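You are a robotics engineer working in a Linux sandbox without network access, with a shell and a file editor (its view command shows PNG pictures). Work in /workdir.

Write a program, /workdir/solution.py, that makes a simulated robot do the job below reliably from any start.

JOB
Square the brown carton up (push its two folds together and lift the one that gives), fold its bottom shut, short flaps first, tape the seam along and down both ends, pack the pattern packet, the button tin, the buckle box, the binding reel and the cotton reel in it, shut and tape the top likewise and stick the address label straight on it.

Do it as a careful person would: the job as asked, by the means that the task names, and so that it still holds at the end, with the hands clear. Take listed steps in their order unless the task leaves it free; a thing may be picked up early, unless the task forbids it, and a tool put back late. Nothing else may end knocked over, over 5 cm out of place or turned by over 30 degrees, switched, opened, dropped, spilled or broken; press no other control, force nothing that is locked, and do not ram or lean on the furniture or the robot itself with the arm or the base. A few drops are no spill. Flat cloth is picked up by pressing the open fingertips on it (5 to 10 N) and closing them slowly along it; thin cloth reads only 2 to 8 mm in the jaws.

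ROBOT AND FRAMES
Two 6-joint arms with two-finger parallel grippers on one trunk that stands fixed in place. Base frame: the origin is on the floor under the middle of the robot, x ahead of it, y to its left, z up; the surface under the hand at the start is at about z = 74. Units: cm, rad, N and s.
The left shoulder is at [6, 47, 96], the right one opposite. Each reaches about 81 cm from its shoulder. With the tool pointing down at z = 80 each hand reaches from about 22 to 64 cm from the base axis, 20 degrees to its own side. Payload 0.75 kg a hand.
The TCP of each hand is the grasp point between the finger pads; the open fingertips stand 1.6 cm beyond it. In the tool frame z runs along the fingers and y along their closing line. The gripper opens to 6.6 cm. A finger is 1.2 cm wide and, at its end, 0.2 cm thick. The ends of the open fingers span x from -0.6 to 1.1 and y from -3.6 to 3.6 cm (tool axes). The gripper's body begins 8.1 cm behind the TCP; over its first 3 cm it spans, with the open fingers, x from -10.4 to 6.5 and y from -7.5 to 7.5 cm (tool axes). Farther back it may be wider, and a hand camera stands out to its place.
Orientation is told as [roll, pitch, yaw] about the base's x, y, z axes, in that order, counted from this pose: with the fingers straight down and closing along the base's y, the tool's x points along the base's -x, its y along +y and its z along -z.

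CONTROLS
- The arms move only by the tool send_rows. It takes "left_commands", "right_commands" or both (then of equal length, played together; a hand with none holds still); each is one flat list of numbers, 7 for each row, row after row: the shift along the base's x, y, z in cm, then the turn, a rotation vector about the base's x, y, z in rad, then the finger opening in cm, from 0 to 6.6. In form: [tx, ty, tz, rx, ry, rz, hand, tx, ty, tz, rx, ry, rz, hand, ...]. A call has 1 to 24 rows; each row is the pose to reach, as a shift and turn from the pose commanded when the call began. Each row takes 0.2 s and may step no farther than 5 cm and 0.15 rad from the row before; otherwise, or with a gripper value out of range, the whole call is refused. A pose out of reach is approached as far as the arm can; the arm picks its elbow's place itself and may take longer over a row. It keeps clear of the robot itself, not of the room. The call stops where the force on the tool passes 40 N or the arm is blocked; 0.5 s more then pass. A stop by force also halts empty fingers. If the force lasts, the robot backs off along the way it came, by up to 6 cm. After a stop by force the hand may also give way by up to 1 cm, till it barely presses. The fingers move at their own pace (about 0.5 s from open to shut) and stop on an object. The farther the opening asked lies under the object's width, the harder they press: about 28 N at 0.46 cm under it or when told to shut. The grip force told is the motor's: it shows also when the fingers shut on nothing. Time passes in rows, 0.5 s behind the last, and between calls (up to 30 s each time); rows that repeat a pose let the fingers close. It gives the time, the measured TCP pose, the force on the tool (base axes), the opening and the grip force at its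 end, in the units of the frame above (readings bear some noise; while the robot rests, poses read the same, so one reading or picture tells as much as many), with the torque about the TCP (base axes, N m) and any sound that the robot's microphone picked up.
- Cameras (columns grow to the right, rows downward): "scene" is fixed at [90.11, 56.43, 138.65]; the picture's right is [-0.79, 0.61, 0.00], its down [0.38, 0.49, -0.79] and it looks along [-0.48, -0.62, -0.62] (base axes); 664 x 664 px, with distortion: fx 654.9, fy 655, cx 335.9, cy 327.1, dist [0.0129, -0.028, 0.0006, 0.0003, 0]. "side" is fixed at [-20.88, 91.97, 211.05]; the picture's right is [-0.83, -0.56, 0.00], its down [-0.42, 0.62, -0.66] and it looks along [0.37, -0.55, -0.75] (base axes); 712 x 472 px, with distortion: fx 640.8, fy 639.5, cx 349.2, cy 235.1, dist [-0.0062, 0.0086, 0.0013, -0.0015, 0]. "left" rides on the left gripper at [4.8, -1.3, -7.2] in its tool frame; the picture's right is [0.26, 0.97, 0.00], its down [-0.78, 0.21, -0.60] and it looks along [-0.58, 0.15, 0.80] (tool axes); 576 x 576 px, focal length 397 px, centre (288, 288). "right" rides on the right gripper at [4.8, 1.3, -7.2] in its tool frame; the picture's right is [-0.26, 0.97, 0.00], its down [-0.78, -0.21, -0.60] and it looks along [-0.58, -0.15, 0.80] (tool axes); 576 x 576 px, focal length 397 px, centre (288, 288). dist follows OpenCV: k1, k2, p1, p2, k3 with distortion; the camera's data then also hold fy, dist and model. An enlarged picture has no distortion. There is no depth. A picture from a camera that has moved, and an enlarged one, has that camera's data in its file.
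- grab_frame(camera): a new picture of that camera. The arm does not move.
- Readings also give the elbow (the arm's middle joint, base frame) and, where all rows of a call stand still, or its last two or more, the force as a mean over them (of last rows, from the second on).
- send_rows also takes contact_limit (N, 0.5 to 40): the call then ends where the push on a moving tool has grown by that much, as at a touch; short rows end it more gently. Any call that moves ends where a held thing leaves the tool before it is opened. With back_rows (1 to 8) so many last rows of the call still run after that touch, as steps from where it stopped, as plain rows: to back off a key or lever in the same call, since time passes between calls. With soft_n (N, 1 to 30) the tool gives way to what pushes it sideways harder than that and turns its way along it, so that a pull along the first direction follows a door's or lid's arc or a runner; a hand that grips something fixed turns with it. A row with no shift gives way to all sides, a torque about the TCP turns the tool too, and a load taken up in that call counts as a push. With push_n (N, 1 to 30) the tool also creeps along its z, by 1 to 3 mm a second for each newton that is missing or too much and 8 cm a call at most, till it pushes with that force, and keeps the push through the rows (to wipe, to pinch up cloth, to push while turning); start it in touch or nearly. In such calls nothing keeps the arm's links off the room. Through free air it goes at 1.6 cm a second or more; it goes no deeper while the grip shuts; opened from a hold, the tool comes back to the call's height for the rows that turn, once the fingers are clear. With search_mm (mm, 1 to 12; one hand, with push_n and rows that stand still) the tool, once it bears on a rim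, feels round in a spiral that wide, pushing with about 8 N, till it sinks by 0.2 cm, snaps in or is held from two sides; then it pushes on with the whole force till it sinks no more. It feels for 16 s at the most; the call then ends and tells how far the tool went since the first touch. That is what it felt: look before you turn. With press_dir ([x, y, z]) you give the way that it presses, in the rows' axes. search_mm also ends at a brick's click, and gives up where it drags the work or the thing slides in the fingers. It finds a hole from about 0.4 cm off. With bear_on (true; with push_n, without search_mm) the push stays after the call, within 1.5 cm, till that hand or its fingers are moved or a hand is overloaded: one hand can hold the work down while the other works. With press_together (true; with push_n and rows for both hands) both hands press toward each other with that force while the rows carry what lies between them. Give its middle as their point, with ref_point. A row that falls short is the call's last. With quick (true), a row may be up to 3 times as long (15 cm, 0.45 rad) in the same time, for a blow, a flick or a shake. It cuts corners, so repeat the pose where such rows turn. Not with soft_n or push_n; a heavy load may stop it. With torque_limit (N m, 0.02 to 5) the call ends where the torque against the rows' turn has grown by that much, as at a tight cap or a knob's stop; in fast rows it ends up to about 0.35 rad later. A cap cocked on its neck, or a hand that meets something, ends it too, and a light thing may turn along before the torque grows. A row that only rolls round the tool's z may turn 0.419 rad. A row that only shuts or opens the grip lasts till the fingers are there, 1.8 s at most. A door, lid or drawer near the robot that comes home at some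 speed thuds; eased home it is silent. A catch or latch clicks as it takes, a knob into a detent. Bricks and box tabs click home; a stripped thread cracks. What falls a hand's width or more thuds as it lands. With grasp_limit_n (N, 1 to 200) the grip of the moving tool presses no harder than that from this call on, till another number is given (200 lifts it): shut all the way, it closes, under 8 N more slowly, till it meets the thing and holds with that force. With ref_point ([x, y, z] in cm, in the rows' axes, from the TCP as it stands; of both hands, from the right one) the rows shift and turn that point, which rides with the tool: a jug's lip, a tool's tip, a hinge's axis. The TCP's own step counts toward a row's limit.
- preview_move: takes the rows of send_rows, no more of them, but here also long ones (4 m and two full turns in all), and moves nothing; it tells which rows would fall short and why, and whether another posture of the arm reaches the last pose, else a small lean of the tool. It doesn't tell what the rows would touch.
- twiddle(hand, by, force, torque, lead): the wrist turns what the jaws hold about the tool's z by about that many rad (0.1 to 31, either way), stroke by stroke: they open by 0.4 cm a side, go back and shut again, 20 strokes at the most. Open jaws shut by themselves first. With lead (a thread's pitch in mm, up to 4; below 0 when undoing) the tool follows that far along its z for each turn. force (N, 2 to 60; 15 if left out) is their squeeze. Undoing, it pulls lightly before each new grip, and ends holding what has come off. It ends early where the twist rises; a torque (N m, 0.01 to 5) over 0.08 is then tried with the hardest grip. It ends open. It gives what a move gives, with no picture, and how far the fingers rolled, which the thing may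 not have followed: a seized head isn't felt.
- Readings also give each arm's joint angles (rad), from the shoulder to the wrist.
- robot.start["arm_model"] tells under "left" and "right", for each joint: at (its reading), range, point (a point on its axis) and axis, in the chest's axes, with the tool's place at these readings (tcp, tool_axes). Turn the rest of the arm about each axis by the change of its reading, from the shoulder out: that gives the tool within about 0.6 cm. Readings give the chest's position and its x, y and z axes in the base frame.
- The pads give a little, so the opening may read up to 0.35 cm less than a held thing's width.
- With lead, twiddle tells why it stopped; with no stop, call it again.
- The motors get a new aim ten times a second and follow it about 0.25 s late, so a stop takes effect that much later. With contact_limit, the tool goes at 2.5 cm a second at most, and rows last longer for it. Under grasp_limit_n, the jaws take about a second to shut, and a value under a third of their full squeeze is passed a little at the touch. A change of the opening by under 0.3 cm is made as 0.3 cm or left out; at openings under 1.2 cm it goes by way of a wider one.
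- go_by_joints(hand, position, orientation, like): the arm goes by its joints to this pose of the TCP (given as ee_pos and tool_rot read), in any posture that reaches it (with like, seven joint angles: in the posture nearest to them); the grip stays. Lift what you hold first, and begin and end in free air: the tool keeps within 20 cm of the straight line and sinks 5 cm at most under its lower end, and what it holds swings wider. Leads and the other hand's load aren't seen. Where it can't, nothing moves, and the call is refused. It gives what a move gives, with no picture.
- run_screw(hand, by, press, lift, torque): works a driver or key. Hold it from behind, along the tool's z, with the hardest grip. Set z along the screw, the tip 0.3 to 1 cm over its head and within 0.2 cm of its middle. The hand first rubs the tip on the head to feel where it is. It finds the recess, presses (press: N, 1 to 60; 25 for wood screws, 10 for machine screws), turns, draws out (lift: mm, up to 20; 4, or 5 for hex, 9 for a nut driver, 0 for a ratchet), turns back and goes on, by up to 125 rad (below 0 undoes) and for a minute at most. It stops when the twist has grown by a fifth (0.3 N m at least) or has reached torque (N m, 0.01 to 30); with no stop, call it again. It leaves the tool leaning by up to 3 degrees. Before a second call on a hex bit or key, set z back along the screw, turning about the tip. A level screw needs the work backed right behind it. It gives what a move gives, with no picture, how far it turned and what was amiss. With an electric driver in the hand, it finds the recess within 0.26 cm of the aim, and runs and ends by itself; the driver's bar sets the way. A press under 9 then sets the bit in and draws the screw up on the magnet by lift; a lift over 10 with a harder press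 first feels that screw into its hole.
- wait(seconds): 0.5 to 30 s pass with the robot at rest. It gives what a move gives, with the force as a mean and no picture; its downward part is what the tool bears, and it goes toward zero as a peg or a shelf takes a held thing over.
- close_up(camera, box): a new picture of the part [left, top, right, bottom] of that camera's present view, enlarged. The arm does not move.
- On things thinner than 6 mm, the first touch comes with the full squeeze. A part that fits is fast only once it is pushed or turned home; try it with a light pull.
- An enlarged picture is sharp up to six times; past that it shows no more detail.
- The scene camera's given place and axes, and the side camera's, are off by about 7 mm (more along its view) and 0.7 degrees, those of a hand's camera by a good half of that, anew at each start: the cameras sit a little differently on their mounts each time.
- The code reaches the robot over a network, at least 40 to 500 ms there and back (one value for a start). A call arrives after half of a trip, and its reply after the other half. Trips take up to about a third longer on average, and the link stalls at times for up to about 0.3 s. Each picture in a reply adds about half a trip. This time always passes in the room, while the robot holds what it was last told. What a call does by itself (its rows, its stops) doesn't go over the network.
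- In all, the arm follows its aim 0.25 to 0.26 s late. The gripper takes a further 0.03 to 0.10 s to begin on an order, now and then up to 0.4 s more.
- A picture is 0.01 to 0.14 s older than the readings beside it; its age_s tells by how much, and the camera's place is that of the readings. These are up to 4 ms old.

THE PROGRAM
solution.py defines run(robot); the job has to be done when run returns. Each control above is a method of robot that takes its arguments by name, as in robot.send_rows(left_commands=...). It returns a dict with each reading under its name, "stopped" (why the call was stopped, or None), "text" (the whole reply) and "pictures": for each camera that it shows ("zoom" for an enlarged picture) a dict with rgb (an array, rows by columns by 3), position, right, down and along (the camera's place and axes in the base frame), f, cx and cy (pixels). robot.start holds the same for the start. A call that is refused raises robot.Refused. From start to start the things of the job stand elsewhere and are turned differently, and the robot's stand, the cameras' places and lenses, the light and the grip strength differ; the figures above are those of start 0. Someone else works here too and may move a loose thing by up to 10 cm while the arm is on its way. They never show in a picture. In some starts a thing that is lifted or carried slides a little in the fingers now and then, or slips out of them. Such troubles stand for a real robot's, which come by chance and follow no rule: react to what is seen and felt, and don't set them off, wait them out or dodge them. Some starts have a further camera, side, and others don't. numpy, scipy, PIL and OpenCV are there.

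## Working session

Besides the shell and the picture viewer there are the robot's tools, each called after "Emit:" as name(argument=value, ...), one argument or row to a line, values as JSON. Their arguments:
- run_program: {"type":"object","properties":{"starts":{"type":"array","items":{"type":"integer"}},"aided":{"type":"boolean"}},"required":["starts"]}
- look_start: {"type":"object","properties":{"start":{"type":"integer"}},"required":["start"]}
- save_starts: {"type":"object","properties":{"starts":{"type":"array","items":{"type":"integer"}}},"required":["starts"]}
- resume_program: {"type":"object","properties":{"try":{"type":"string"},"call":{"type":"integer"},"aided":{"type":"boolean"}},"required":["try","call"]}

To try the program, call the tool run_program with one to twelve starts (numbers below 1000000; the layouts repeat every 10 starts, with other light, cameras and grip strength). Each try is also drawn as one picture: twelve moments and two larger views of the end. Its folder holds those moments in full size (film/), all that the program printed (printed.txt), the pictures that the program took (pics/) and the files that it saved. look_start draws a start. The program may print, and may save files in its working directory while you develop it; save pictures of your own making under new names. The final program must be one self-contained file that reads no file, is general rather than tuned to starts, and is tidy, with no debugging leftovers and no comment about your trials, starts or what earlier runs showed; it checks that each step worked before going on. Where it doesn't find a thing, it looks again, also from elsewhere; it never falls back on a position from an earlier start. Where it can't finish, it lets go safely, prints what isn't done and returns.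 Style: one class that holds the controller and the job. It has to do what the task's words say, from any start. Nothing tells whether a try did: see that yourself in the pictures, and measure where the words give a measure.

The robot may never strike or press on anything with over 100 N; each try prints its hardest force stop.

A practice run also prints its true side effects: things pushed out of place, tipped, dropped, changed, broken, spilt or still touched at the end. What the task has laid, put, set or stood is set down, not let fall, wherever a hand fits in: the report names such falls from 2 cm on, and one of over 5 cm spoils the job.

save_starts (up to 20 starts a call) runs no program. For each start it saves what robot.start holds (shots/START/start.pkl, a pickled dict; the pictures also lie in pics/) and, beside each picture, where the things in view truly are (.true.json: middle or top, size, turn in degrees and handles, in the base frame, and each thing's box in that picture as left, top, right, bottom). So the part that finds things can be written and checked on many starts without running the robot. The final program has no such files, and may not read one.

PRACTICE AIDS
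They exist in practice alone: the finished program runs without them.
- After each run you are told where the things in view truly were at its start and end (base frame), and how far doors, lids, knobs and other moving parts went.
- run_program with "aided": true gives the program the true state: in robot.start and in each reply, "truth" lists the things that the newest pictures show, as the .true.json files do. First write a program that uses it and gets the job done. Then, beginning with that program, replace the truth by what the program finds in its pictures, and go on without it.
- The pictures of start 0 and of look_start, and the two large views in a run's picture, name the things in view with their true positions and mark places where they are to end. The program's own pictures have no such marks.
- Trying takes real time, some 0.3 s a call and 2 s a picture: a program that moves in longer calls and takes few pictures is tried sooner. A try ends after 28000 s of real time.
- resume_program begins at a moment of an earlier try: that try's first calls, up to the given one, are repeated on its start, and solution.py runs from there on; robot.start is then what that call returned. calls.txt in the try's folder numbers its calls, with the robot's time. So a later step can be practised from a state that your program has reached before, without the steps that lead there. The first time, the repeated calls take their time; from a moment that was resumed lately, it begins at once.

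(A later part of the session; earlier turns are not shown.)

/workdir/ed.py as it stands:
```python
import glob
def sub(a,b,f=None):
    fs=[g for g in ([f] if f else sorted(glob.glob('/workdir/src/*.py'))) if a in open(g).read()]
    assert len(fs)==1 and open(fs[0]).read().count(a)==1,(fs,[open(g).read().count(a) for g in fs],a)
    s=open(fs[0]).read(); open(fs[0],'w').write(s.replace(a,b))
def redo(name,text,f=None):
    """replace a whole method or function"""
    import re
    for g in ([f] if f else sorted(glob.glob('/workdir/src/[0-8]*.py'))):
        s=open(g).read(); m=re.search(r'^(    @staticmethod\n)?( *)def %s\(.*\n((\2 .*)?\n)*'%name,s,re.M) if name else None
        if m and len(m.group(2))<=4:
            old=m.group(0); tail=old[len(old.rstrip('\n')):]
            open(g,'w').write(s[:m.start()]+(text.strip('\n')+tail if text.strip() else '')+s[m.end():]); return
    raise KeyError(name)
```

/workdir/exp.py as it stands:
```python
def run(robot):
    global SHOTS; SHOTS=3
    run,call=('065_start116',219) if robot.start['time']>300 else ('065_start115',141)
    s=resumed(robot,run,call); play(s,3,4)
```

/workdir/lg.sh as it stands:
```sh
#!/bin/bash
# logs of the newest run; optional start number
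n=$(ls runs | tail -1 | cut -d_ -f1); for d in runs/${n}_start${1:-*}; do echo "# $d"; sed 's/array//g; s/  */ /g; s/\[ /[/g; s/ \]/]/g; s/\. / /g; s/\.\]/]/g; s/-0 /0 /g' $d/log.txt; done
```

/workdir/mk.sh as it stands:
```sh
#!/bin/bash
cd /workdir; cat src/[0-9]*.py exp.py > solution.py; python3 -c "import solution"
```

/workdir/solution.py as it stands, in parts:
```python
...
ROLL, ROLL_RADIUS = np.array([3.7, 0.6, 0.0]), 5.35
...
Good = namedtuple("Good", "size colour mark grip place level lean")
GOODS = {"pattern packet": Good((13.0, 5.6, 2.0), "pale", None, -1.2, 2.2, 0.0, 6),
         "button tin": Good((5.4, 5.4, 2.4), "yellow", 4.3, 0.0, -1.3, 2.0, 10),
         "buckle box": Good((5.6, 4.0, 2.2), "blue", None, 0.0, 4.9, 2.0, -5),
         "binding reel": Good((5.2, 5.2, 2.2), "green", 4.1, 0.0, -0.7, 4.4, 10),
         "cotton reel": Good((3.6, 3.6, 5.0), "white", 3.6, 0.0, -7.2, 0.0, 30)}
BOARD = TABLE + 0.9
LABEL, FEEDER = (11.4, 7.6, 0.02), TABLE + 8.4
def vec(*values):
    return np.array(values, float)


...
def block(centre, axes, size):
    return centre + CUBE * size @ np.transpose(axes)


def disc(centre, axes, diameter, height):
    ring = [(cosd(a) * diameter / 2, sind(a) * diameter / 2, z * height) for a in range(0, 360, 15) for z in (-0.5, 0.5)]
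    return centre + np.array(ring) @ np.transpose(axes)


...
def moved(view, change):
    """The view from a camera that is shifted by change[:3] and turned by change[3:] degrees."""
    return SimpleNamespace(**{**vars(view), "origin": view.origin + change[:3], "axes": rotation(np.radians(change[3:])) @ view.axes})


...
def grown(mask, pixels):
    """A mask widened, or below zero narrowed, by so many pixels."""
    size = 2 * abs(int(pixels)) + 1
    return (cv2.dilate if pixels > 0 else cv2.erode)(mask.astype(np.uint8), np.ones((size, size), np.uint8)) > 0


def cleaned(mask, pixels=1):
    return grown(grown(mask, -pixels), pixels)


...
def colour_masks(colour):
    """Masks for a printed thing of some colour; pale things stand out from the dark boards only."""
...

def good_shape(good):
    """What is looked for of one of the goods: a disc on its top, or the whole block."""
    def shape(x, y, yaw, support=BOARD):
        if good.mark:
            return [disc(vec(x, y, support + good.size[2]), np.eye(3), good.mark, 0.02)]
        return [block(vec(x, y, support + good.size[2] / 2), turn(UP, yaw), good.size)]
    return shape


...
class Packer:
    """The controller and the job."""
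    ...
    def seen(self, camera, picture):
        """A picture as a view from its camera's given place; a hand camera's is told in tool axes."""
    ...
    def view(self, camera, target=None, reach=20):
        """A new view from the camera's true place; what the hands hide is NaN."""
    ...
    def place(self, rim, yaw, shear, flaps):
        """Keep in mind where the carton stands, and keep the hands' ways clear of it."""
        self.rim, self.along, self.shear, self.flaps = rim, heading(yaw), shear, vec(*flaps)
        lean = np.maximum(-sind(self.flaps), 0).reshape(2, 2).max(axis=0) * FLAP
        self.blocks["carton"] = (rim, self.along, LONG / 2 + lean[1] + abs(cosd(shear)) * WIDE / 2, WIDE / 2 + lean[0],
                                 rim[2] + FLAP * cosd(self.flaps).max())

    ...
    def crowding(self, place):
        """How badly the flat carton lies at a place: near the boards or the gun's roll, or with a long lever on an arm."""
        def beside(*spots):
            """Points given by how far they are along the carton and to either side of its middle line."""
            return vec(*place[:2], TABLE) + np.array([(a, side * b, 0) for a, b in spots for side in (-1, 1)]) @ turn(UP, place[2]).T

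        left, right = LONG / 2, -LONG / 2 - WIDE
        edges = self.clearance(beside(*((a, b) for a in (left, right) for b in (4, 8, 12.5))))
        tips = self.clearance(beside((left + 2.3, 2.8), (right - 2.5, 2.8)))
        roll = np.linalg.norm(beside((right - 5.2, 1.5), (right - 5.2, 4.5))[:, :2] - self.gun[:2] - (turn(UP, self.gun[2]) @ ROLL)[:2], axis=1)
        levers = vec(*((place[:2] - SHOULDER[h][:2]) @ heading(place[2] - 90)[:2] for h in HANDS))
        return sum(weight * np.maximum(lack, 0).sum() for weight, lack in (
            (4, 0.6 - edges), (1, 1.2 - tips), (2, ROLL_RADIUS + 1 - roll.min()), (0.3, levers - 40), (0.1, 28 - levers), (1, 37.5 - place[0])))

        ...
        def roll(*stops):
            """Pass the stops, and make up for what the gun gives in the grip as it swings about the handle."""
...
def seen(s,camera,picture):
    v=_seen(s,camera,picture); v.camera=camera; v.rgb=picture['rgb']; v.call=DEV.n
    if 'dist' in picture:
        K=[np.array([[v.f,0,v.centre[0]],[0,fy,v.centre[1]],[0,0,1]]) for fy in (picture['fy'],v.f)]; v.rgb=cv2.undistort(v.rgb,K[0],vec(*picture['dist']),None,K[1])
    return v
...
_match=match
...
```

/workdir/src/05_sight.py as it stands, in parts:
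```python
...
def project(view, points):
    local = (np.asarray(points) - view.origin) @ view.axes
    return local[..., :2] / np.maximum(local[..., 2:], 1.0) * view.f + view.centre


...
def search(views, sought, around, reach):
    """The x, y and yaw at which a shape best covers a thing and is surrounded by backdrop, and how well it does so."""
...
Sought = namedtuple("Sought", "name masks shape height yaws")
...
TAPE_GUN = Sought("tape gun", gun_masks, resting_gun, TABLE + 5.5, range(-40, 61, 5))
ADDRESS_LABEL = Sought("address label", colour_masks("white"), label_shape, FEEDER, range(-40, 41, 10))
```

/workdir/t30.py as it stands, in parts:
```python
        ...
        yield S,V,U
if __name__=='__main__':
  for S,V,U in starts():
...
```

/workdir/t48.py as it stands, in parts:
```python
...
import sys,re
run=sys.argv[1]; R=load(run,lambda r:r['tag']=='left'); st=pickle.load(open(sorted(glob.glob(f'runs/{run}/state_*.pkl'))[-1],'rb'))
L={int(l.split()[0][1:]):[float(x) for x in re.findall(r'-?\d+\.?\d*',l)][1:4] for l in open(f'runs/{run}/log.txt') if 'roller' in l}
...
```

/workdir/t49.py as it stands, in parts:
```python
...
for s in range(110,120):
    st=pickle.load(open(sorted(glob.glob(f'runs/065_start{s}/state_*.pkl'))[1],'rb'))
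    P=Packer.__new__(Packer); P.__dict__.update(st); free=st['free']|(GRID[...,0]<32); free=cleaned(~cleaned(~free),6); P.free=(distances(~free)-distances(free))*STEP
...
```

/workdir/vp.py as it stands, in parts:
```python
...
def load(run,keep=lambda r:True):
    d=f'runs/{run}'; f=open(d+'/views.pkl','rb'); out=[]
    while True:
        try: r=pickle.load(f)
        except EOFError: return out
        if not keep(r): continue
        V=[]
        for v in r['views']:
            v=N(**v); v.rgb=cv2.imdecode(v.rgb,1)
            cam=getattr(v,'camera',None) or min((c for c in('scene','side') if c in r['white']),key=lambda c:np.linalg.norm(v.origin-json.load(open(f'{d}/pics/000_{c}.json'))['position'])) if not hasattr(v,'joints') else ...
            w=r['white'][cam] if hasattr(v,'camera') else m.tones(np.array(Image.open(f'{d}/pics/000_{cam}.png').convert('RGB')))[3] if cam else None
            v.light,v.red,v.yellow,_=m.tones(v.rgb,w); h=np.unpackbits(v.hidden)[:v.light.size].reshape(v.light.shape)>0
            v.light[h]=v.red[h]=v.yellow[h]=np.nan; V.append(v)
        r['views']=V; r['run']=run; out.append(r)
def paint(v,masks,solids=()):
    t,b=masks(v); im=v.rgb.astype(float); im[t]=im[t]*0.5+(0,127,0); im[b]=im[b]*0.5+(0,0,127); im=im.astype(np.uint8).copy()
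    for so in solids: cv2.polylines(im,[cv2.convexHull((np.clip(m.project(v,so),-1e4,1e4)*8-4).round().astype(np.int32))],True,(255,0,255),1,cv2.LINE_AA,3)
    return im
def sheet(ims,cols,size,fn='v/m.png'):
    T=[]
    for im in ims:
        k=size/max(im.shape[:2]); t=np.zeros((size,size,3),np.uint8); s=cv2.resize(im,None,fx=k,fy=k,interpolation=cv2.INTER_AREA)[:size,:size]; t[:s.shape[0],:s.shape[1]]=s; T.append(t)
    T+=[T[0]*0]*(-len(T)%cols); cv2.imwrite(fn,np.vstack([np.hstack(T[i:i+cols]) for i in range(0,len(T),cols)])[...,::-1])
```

View /workdir/v/m.png

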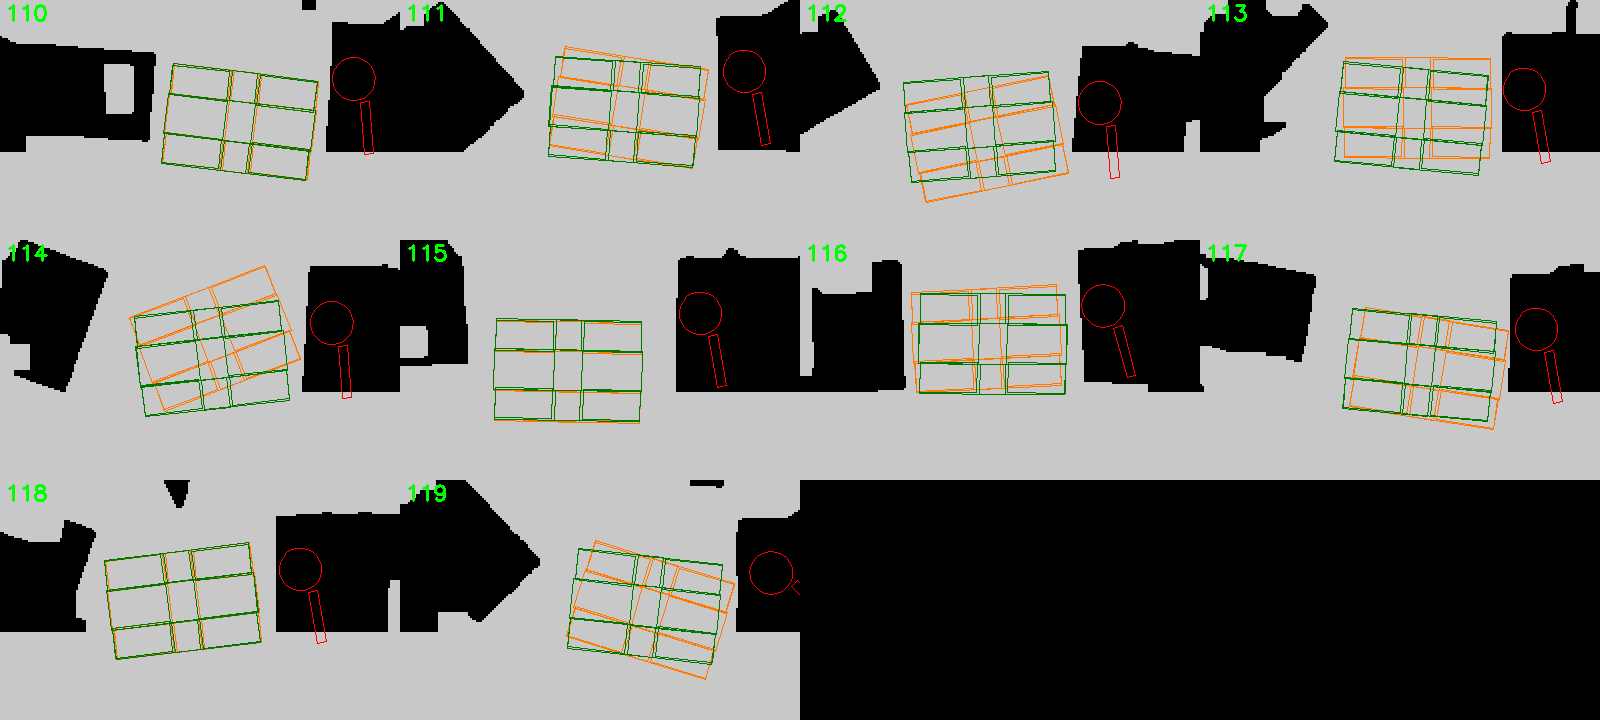

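```bash
cd /workdir; export PYTHONPATH=/workdir:$PYTHONPATH; cat > /tmp/e.py <<'E'
from ed import *
sub("beside((right - 5.2, 1.5), (right - 5.2, 4.5))","beside((right - 6.1, 1.5), (right - 6.1, 4.5))")
sub('''        return sum(weight * np.maximum(lack, 0).sum() for weight, lack in (
            (4, 0.6 - edges), (1, 1.2 - tips), (2, ROLL_RADIUS + 1 - roll.min()), (0.3, levers - 40), (0.1, 28 - levers), (1, 37.5 - place[0])))''',
'''        return sum(weight * (np.maximum(lack, 0) ** 2).sum() for weight, lack in (
            (4, 0.8 - edges), (1.2, 1.4 - tips), (1.5, ROLL_RADIUS + 1.3 - roll.min()), (0.06, levers - 39), (0.03, 28 - levers), (0.4, 38 - place[0])))''')
sub('''def good_shape(good):
    """What is looked for of one of the goods: a disc on its top, or the whole block."""
    def shape(x, y, yaw, support=BOARD):
        if good.mark:
            return [disc(vec(x, y, support + good.size[2]), np.eye(3), good.mark, 0.02)]
''','''def print_masks(view):
    """The pixels of white paper with print on it, and all others."""
    centimetre = view.f / (view.origin[2] - FEEDER) * -view.axes[2, 2]
    light = np.nan_to_num(view.light)
    paper = cv2.morphologyEx(light, cv2.MORPH_CLOSE, np.ones((2 * int(0.25 * centimetre) + 3,) * 2, np.uint8))
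    white = colour_masks("white")(view)[0]
    printed = white & cleaned(grown(grown(white, -1) & (light < 0.85 * paper), centimetre), 1.4 * centimetre)
    return printed, ~printed & np.isfinite(view.light)


def good_shape(good):
    """What is looked for of one of the goods: a disc on its top, or its whole body."""
    def shape(x, y, yaw, support=BOARD):
        if good.mark:
            depth = good.size[2] if good.mark > good.size[0] - 0.5 else 0.02
            return [disc(vec(x, y, support + good.size[2] - depth / 2), np.eye(3), good.mark, depth)]
''')
sub('"cotton reel": Good((3.6, 3.6, 5.0), "white", 3.6,','"cotton reel": Good((3.6, 3.6, 5.0), "pale", 3.45,')
E
python3 /tmp/e.py; ./mk.sh; python3 t49.py; cat > t50.py <<'E'
from vp import *
import re,sys
from solution import *
def fixed_view(run,st,f):
    d=f'runs/{run}/pics/'; j=json.load(open(d+f.replace('png','json'))); P=Packer.__new__(Packer); P.__dict__.update(st)
    pic={k:j[k] for k in j}; pic['rgb']=np.array(Image.open(d+f).convert('RGB'))
    cam=min(P.fixed,key=lambda c:np.linalg.norm(P.lens[c].origin-pic['position'])); return moved(P.seen(cam,pic),P.mount[cam])
if __name__=='__main__':
  ims=[]
  for s in (110,111,112,113,115,117,118,119):
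    run=f'065_start{s}'; st=pickle.load(open(sorted(glob.glob(f'runs/{run}/state_*.pkl'))[-1],'rb'))
    R=load(run,lambda r:r['tag']=='shape' and len(r['x'])==4 and r['x'][1]>15 and 'cotton reel' in r['truth'] and np.linalg.norm(r['x'][:2]-r['truth']['cotton reel']['centre'][:2])<2.5)
    r=R[0]; g=GOODS['cotton reel']; t=r['truth']['cotton reel']['centre']
    x,a,l=m._match(r['views'],colour_masks('pale'),good_shape(g),r['guesses'],[3,3,15,0.3],(1.2,4,12)); print(s,'old',r['x'][:2]-t[:2],'new',x[:2]-t[:2],x[3].round(1),round(a,2),round(l))
    ims.append(paint(r['views'][0],colour_masks('pale'),good_shape(g)(*x))[:300,130:430])
  sheet(ims,8,200)
E
python3 t50.py; cat runs/065_start119/pics/$(ls runs/065_start119/pics | grep zoom.json | tail -1)
```

```text
110 [40.2 -2.9 83.2] 1.0 [39.8 -2.5 83.2] 0.3
111 [44.1  0.1 81. ] 2.2 [42.5  1.3 87. ] 0.0
112 [ 33.6  10.4 101.5] 15.1 [38.  13.2 95.5] 0.0
113 [43.   3.  89.5] 34.7 [41.   4.6 83.5] 0.0
114 [ 42.6   3.2 110.9] 18.7 [39.   4.8 96.5] 0.0
115 [37.1 15.3 89. ] 0.3 [37.9 15.3 89. ] 0.0
116 [44.7 10.8 93.1] 13.3 [43.1  9.2 89.5] 0.1
117 [38.9 -0.  81.1] 17.3 [39.3  2.4 83.5] 0.0
118 [38.6 11.4 96.9] 2.5 [38.2 12.6 96.9] 0.0
119 [39.5 -5.6 72.9] 7.2 [39.1 -4.  83.7] 0.0
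110 old [0.7 0.2] new [-0.2 -0.8] 75.0 0.01 16
111 old [-1.   1.2] new [-0.7 -0. ] 74.8 0.0 14
112 old [-0.2  0.9] new [-0.4 -0.2] 75.1 0.02 15
113 old [0.  0.2] new [ 0.3 -0.7] 75.0 0.01 16
115 old [-0.5 -0.1] new [-0.1 -0.5] 75.3 0.01 16
117 old [-0.6 -0.2] new [-0.  -0.1] 74.7 0.03 14
118 old [0.5 0.1] new [ 0.2 -0.3] 75.4 0.02 13
119 old [-0.7  0.8] new [-0.5 -0. ] 75.1 0.0 14
{"position": [0.42, 80.91, 116.71], "right": [-0.8244, -0.566, 0.0], "down": [-0.1835, 0.2672, -0.946], "along": [0.5355, -0.7799, -0.3241], "f": 1220.6, "cx": 100.1, "cy": 306.8, "age_s": 0.116}
```

```bash
cd /workdir; export PYTHONPATH=/workdir:$PYTHONPATH; cat > t51.py <<'E'
from t50 import *
def zooms(run,st,target,reach):
    out={}
    for f in sorted(glob.glob(f'runs/{run}/pics/*_zoom.json')):
        j=json.load(open(f)); cam=min(st['fixed'],key=lambda c:np.linalg.norm(st['lens'][c].origin-j['position'])); lens=st['lens'][cam]
        if np.linalg.norm(lens.origin-j['position'])>1: continue
        half=min(reach*lens.f/np.linalg.norm(target-lens.origin),min(lens.size)/2-1); mid=np.clip(project(lens,target),half,vec(*lens.size)-half)
        k=j['f']/lens.f; size=Image.open(f.replace('json','png')).size; c=(vec(*size)/2-(j['cx'],j['cy']))/k+lens.centre
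        if np.abs(c-mid).max()<2.5 and abs(min(size)/k/2-half)<3: out.setdefault(cam,[]).append(f.split('/')[-1].replace('json','png'))
    return out
if __name__=='__main__':
  ims=[]
  for s in (110,111,112,113,115,117,118,119):
    run=f'065_start{s}'; st=pickle.load(open(sorted(glob.glob(f'runs/{run}/state_*.pkl'))[-1],'rb'))
    T={t['name']:t for f in glob.glob(f'shots/{s%10}/pics/*.true.json') for t in json.load(open(f))['things']}
    Z=zooms(run,st,vec(48,38,74),35); V=[fixed_view(run,st,z[4]) for z in Z.values()]; g=GOODS['cotton reel']
    for h in (5,):
        so=Sought('r',colour_masks('pale'),good_shape(g),BOARD+h,[0]); o=''
        for W in [V]+[[v] for v in V]:
            p,sh=search(W,so,vec(48,38,74),35); o+=f" {p[:2]-T['cotton reel']['centre'][:2]} {sh:.2f}"
        print(s,'reel',o)
    Z=zooms(run,st,vec(*st['gun'][:2],FEEDER),25)
    if Z and s in (110,111,113,115,119):
        V=[fixed_view(run,st,z[0]) for z in Z.values()]; o=''
        for W in [V]+[[v] for v in V]:
            p,sh=search(W,ADDRESS_LABEL._replace(masks=print_masks),vec(*st['gun'][:2],FEEDER),25); o+=f" {p[:2]-T['address label']['centre'][:2]} {p[2]} {sh:.2f}"
        print(s,'label',T['address label']['yaw']+90,o); ims+=[paint(v,print_masks) for v in V]
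  sheet(ims,4,400)
E
python3 t51.py
```

```text
110 reel  [-1.9 -5.2] 0.64 [-1.9 -5.2] 0.64
110 label -4.0  [-0.4  0.2] -10.0 0.06 [-16.9  -7.3] -40.0 -0.06 [-0.4  0.2] -10.0 0.73
111 reel  [ 0.3 -4.1] 0.63 [ 0.3 -4.1] 0.63
111 label -1.0  [0.2 0.2] -10.0 0.92 [0.2 0.7] -10.0 0.86 [ 0.7 -0.3] 0.0 0.94
112 reel  [0.3 0.6] 0.75 [0.3 0.6] 0.75
113 reel  [-0.2 -0.3] 0.87 [0.3 0.2] 0.88 [-0.7 -0.8] 0.83
113 label 0.0  [-0.5 -1.2] 0.0 0.75 [-0.5 -1.7] -10.0 0.55 [ 0.  -0.7] 0.0 0.94
115 reel  [ 1.3 -4. ] 0.62 [ 1.3 -4. ] 0.62
115 label -1.0  [-0.8 -0.3] -10.0 0.85 [-0.8 -0.3] -10.0 0.85
117 reel  [ 1.5 -4.9] 0.61 [ 1.5 -4.9] 0.61
118 reel  [ 0.4 -0.7] 0.78 [ 35.9 -12.7] 0.73 [-0.1 -0.7] 0.96
119 reel  [0.  0.4] 0.68 [0.  0.4] 0.68
119 label -1.0  [-1.5 -1.3] 0.0 0.33 [-1.  -0.8] 0.0 0.61 [-4.5 -2.3] -40.0 -0.03
```

View /workdir/v/m.png

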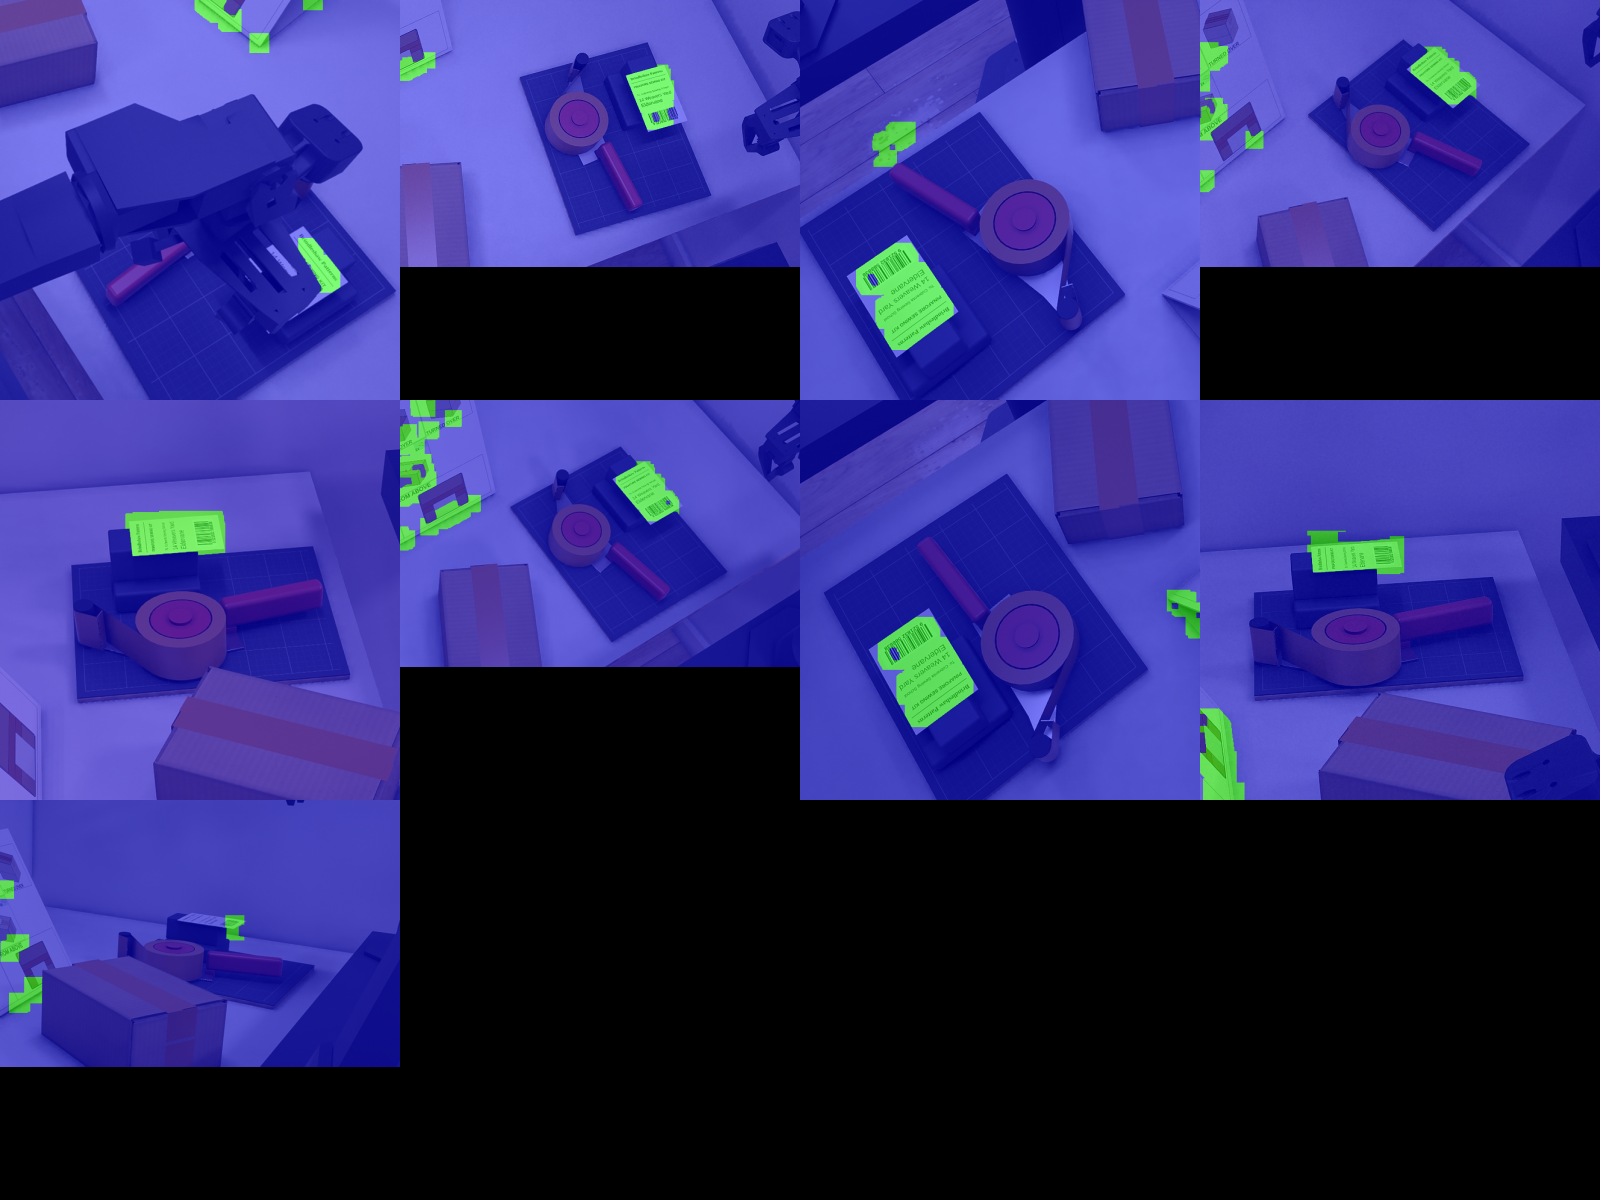

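```bash
cd /workdir; export PYTHONPATH=/workdir:$PYTHONPATH; cat > t52.py <<'E'
from vp import *
ims=[]
for s in (110,111,113,115):
    R=load(f'065_start{s}',lambda r:r['tag'] in('lifted','pressed'))
    row=[v.rgb for v in R[0]['views'][:2]]+[R[1]['views'][0].rgb,R[1]['views'][-1].rgb]; ims+=row
    print(s,[(k,t['centre'],t['yaw'],t.get('tilt')) for r in R for k,t in r['truth'].items() if 'address' in k or k=='brown carton'])
sheet(ims,4,400)
E
python3 t52.py; ./lg.sh 110 >/dev/null; sed -n '/stick the label/,$p' runs/065_start111/log.txt | cut -c1-190
```

```text
110 [('brown carton', [43.3, 3.0, 79.2], -17.0, 90), ('address label', [48.6, -53.2, 92.5], -94.0, 39), ('brown carton', [40.1, 3.2, 79.2], -23.0, 90), ('address label', [36.3, -7.1, 84.5], -113.0, 0)]
111 [('brown carton', [43.6, 0.2, 79.2], -30.0, 90), ('address label', [50.5, -50.5, 92.4], -91.0, 39), ('brown carton', [42.9, 0.2, 79.2], -31.0, 90), ('address label', [37.2, -9.3, 84.5], -122.0, 0)]
113 [('brown carton', [43.4, 1.4, 79.2], -28.0, 90), ('address label', [46.7, -45.6, 92.7], -90.0, 39), ('brown carton', [40.4, 2.2, 79.2], -35.0, 90), ('address label', [34.0, -6.6, 84.5], -124.0, 0)]
115 [('brown carton', [43.8, 0.8, 79.2], -30.0, 90), ('address label', [50.5, -39.9, 92.3], -91.0, 40), ('brown carton', [43.9, 0.8, 79.2], -30.0, 90), ('address label', [38.7, -8.6, 84.5], -120.0, 0)]
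== #448 stick the label on t786 real1944
#450 search address label [ 51.5 -50.5   0. ] 0.57
#456 fit [ 51.5 -50.4   0.1  82.4] v3 0.02 L56 address label err[0.2 0.3 0. ] yaw -91.0
#460 shut re[0.1 0.  0.3]F[-8  1  9] th=89 B[b90] T[b90] C[39.8 -6.5 79.2] y150
#463 lifted re[ 0.1  0.1 -0. ]F[-1  0 -6] th=89 T[b90] C[39.8 -6.5 79.2] y150
#466 lifted 
#468 fit [ 39.5  -6.5 150.3  87.4  90.   90.   90.1  90. ] v2 0.02 L66 err[-0.3  0.   0.   0.8 -1.4] th=89 T[b90 r90] C[39.9 -6.5 79.2] y150
#470 over re[ 0.   0.1 -0. ]F[-2 -8  2] th=89 B[b90 l90] T[f90 b90 l90 r90] C[39.8 -6.6 79.2] y150
#472 laid re[-0.1 -0.1 -0.2]F[-2 -7  2] th=89 B[b90 l90] T[f90 b90 l90 r90] C[39.8 -6.6 79.2] y150
  MOVED #473 cotton reel [ 47.2 -10.9  77.2] [ 46.2 -10.7  77.2] near20
  MOVED #473 address label [38.2 -9.6 85.3] [37.1 -9.1 84.5] near9
#478 let re[-0.1 -0.  -0.1]F[ 0  1 -4] 
#487 pressed 
== #487 end t846 real2087sed: can't read runs/066_start110/log.txt: No such file or directory
```

View /workdir/v/m.png

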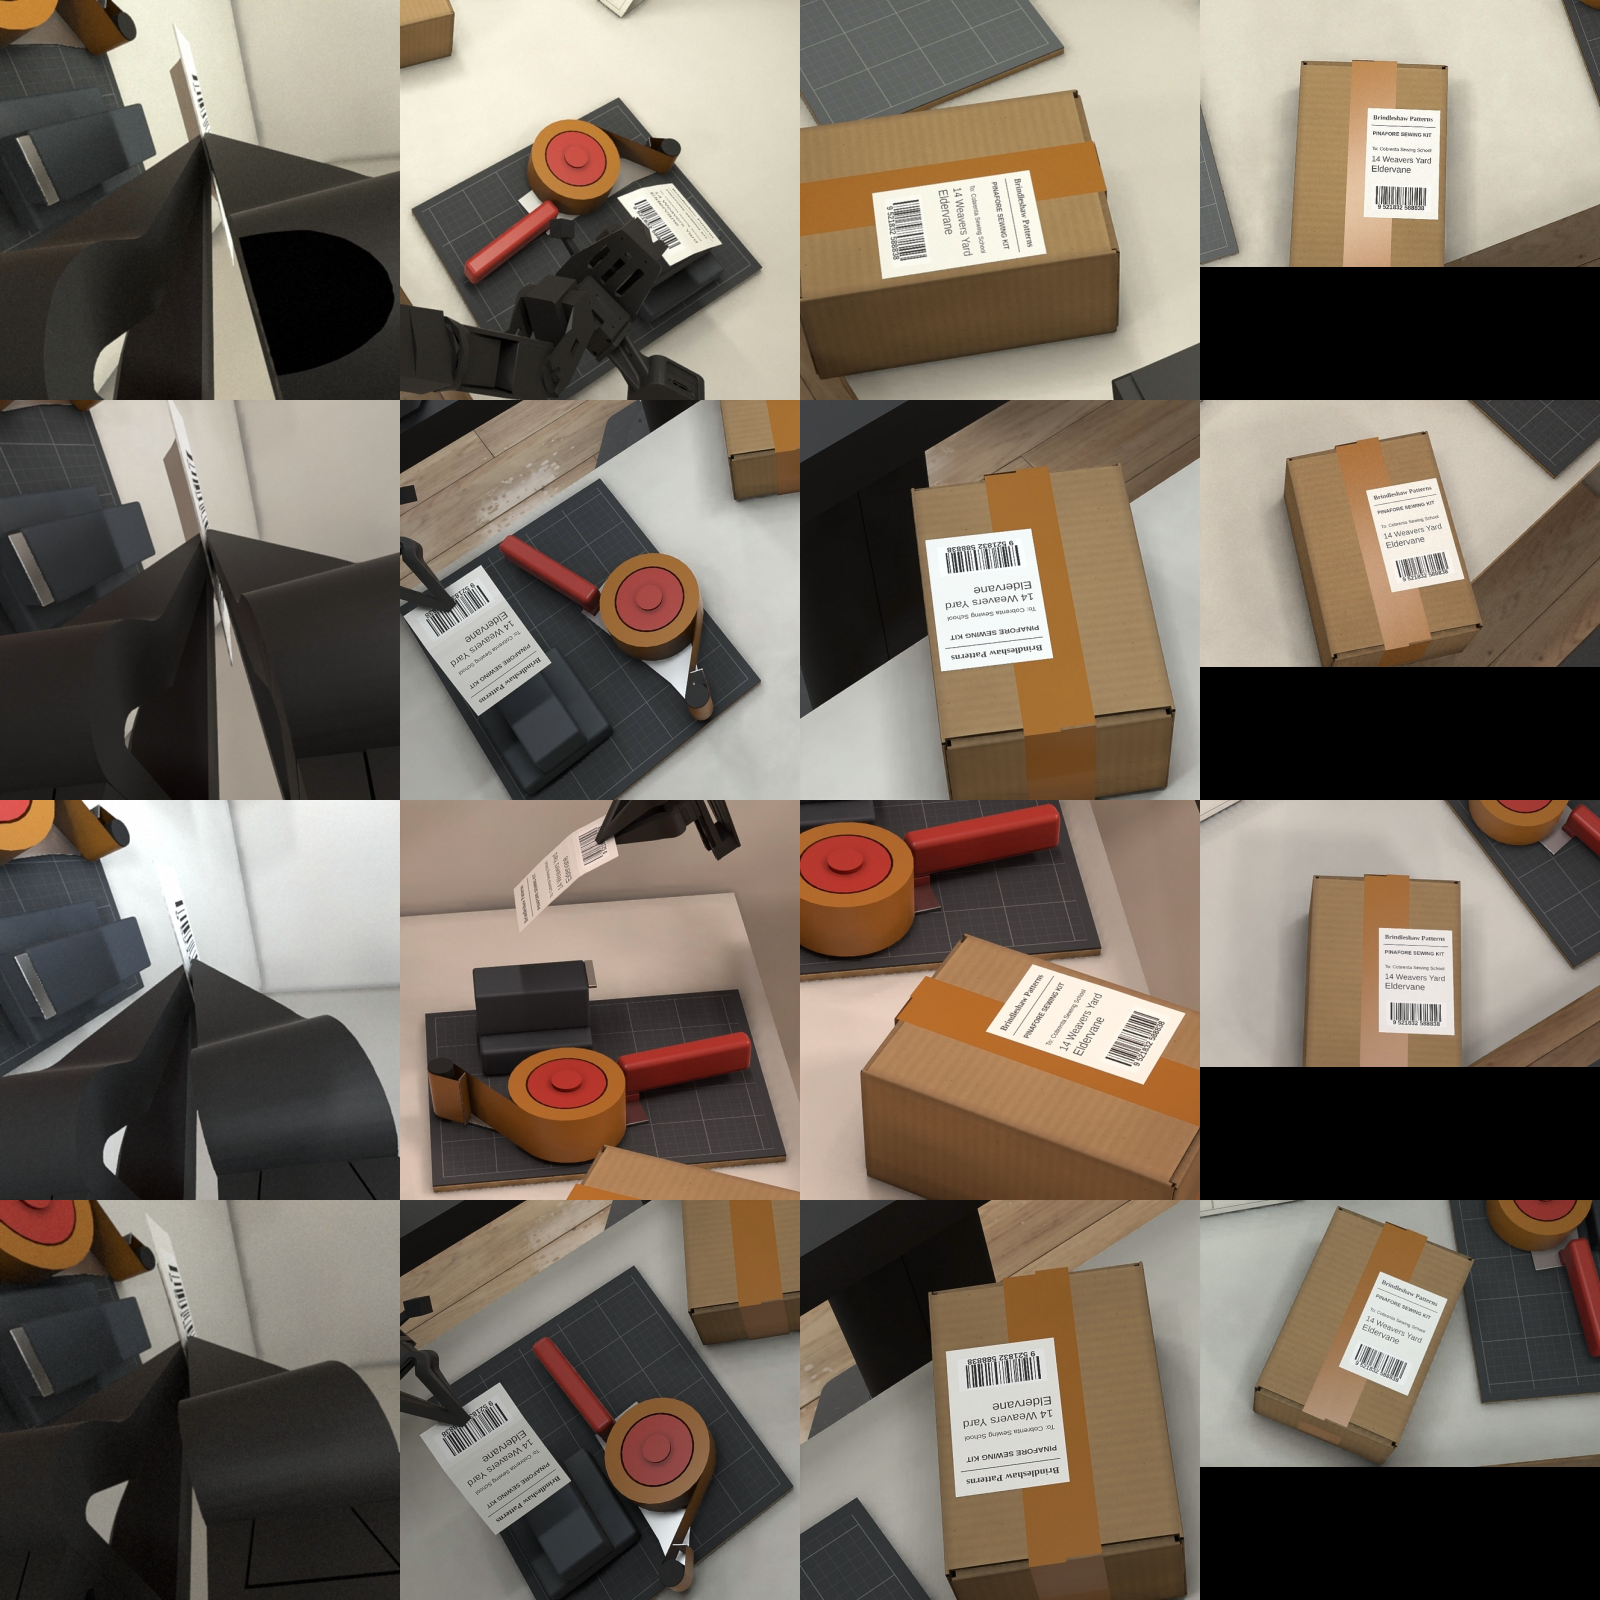

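```bash
cd /workdir; grep -n -B3 -A6 '!!' runs/065_start113/log.txt | cut -c1-230 | sed 's/  */ /g' | tail -24; grep -h '!!' runs/065_start11[0-35-9]/log.txt | grep -v snap | cut -c1-200; grep -h MOVED runs/065_start110/log.txt | grep -v "brown" | head -8;  grep -h "^#[0-9]* roll \|^#[0-9]* low\|^#[0-9]* down\|^#[0-9]* hug" runs/065_start117/log.txt | sed 's/  */ /g' | cut -c1-170
```

```text
92-#287 put gap 5.26 le[ 0. -0.1 0. ]F[ 0 -1 2] th=87 B[f90 b90 l90 r90] T[f-18 b-19] C[39.3 -0. 79.2] y88
93-#292 search buckle box [57.5 33. 40. ] 0.87
94-#294 fit [58.4 32.2 38.3 74.9] v1 0.03 L21 buckle box err[ 0.4 -0.7 0. ] yaw -141.0
95: !! #295 put_in:1382 left hand out of reach, approached as far as the arm can:row 17 (row 17: joint 6 at its end (1 is at the sh
96: !! #296 put_in:1384 left hand out of reach, approached as far as the arm can:row 1 (row 1: joint 6 at its end (1 is at the shou
97-#298 buckle box gap 4.08 le[ 0.1 -0.1 0.5]F[-7 1 0] th=87 B[f90 l90] T[f-18] C[39.2 -0.1 79.2] y88
98: !! #299 put_in:1391 left hand out of reach, approached as far as the arm can:row 3 (row 3: joint 6 at its end (1 is at the shou
99-#300 put gap 0.0 le[0. 0. 0.]F[ 1 -1 -2] th=87 B[f90 l90] T[f-18] C[39.2 -0.1 79.2] y88
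100-#306 search buckle box [58. 32.5 20. ] 0.93
101-#308 fit [58.2 32.1 38.4 74.8] v1 0.03 L23 buckle box err[ 0.2 -0.8 -0.1] yaw -141.0
102-#313 buckle box gap 3.92 le[-0.2 -0. -0.3]F[-1 0 4] th=87 B[f90 l90] T[f-18] C[39.2 -0.1 79.2] y88
103-#317 fit [ 39.2 -0.6 88.3 87.8 -16.7 -0.4 -19.6 1.5] v2 0.01 L55 err[ 0. -0.5 0. -0.1 0.4] th=87 B[f90 l90] T[f-18 b-19] C[39.2 -0.1 79.2] y88
104-#321 put gap 3.92 le[-0.2 -0.1 0. ]F[ 1 -2 3] th=87 B[f90 b90 l90 r90] T[b-19] C[39.2 -0.1 79.2] y88
--
153-#445 roller [11. -0. -4.2] miss [-1.5 -1.3] F [-5 12 -7] 
154-#446 roller [10.2 -0.1 -6.8] miss [-2.3 -1.3] F [-5 2 -1] 
155-#447 roller [17.4 0.4 -5.1] miss [-2.3 -1.3] F [ 0 1 -9] 
156: !! #448 roll:1210 heard:snap
157-#448 roller [18.3 0.1 3.8] miss [-2.3 -1.3] F [-1 1 -8] 
158-#449 roller [6.1 0.3 9.9] miss [-2.3 -1.3] F [ 0 1 -8] 
159-#457 fit [51.3 -0.6 -0.5] v3 0.07 L54 gun err[-0.4 -0.2 0.3] tilt 11/9 yaw 8.0
160-#461 gun down le[-0.1 -0. -0.1]F[3 0 2] re[ 0.4 -0.1 0.5]F[-8 -3 17] th=89 B[b90] T[b90 r90] C[40. -5.4 79.2] y152
161-#467 fit [ 39.8 -5.9 152. 88. 90. 90. 92.2 90. ] v2 0.01 L63 
162-#475 tape [array([3, 3, 2]), array([9, 9, 9, 9, 9, 9, 9, 9, 9, 9, 9, 9, 9, 9, 9, 9, 9]), array([0, 0, 0])]
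  !! #295 put_in:1382  left hand out of reach, approached as far as the arm can:row 17 (row 17: joint 6 at its end (1 is at the sh
  !! #296 put_in:1384  left hand out of reach, approached as far as the arm can:row 1 (row 1: joint 6 at its end (1 is at the shou
  !! #299 put_in:1391  left hand out of reach, approached as far as the arm can:row 3 (row 3: joint 6 at its end (1 is at the shou
  !! #235 turn_over:1317  left hand out of reach, approached as far as the arm can:row 12 (row 12: the arm would meet the robot's bod
  !! #49 square_up:892 stopped in row 4 (right hand): the force on the tool passed its limit at 45 N (the reading
  MOVED #83 pattern packet [46.2 17.1 75.9] [46.2 18.5 75.9] near28
  MOVED #85 pattern packet [46.2 18.5 75.9] [46.4 19.5 75.9] near28
  MOVED #250 button tin [51.3 26.  76.1] [54.1 27.2 76.1] near10
  MOVED #360 pattern packet [38.9  1.6 75.7] [37.6 -3.9 75.7] near17
  MOVED #360 button tin [38.3 -1.9 77.9] [40.3 -6.3 77.9] near14
  MOVED #360 buckle box [38.5  4.6 77.8] [34.9 -2.6 77.8] near16
  MOVED #360 binding reel [38.3 -1.4 80.2] [39.9 -6.  80.2] near12
  MOVED #360 cotton reel [38.1 -7.9 77.2] [45.3 -9.6 77.2] near16
#222 hug le[ 0.1 -0.2 0.2]F[-9 17 4] re[-0.2 0.3 -0. ]F[11 -9 -4] th=87 B[l90 r90] C[37.2 -6.3 86.6] y155
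#226 roll le[-0.3 -0. 0. ]F[-4 8 4] re[-0.6 0.8 -0.2]F[-10 -14 -1] th=87 B[l90 r90] C[39.9 -2.9 96.6] y147 TILT46
#228 roll le[-0.3 -0.1 0. ]F[-2 5 1] re[-0.9 1.1 -0.3]F[14 -4 -7] th=87 B[l90 r90] C[41.7 -2. 95.6] y118
#230 roll le[ 0. -0.2 0.3]F[-3 11 -5] re[-0.6 0.5 -0.2]F[10 -7 -5] th=87 B[l90 r90] C[42.4 -2. 93.4] y89 TILT44
#232 roll le[ 0.2 -0.3 0.4]F[-6 8 -5] re[-0.4 0.2 -0.1]F[ -6 -15 -2] th=87 B[l90 r90] C[41.3 -2.7 91.6] y78
#234 low le[ 0.1 0.2 -0.1]F[-5 5 3] re[-0.6 0.5 -0. ]F[ -4 -12 2] th=87 B[l90 r90] C[39. -0.2 80.9] y85
#237 down le[ 0.4 -0.1 -0.3]F[ 0 1 -5] re[-0.1 -0.1 -0.2]F[-1 0 -5] th=87 B[r90] C[39.3 -0.5 79.2] y86
```

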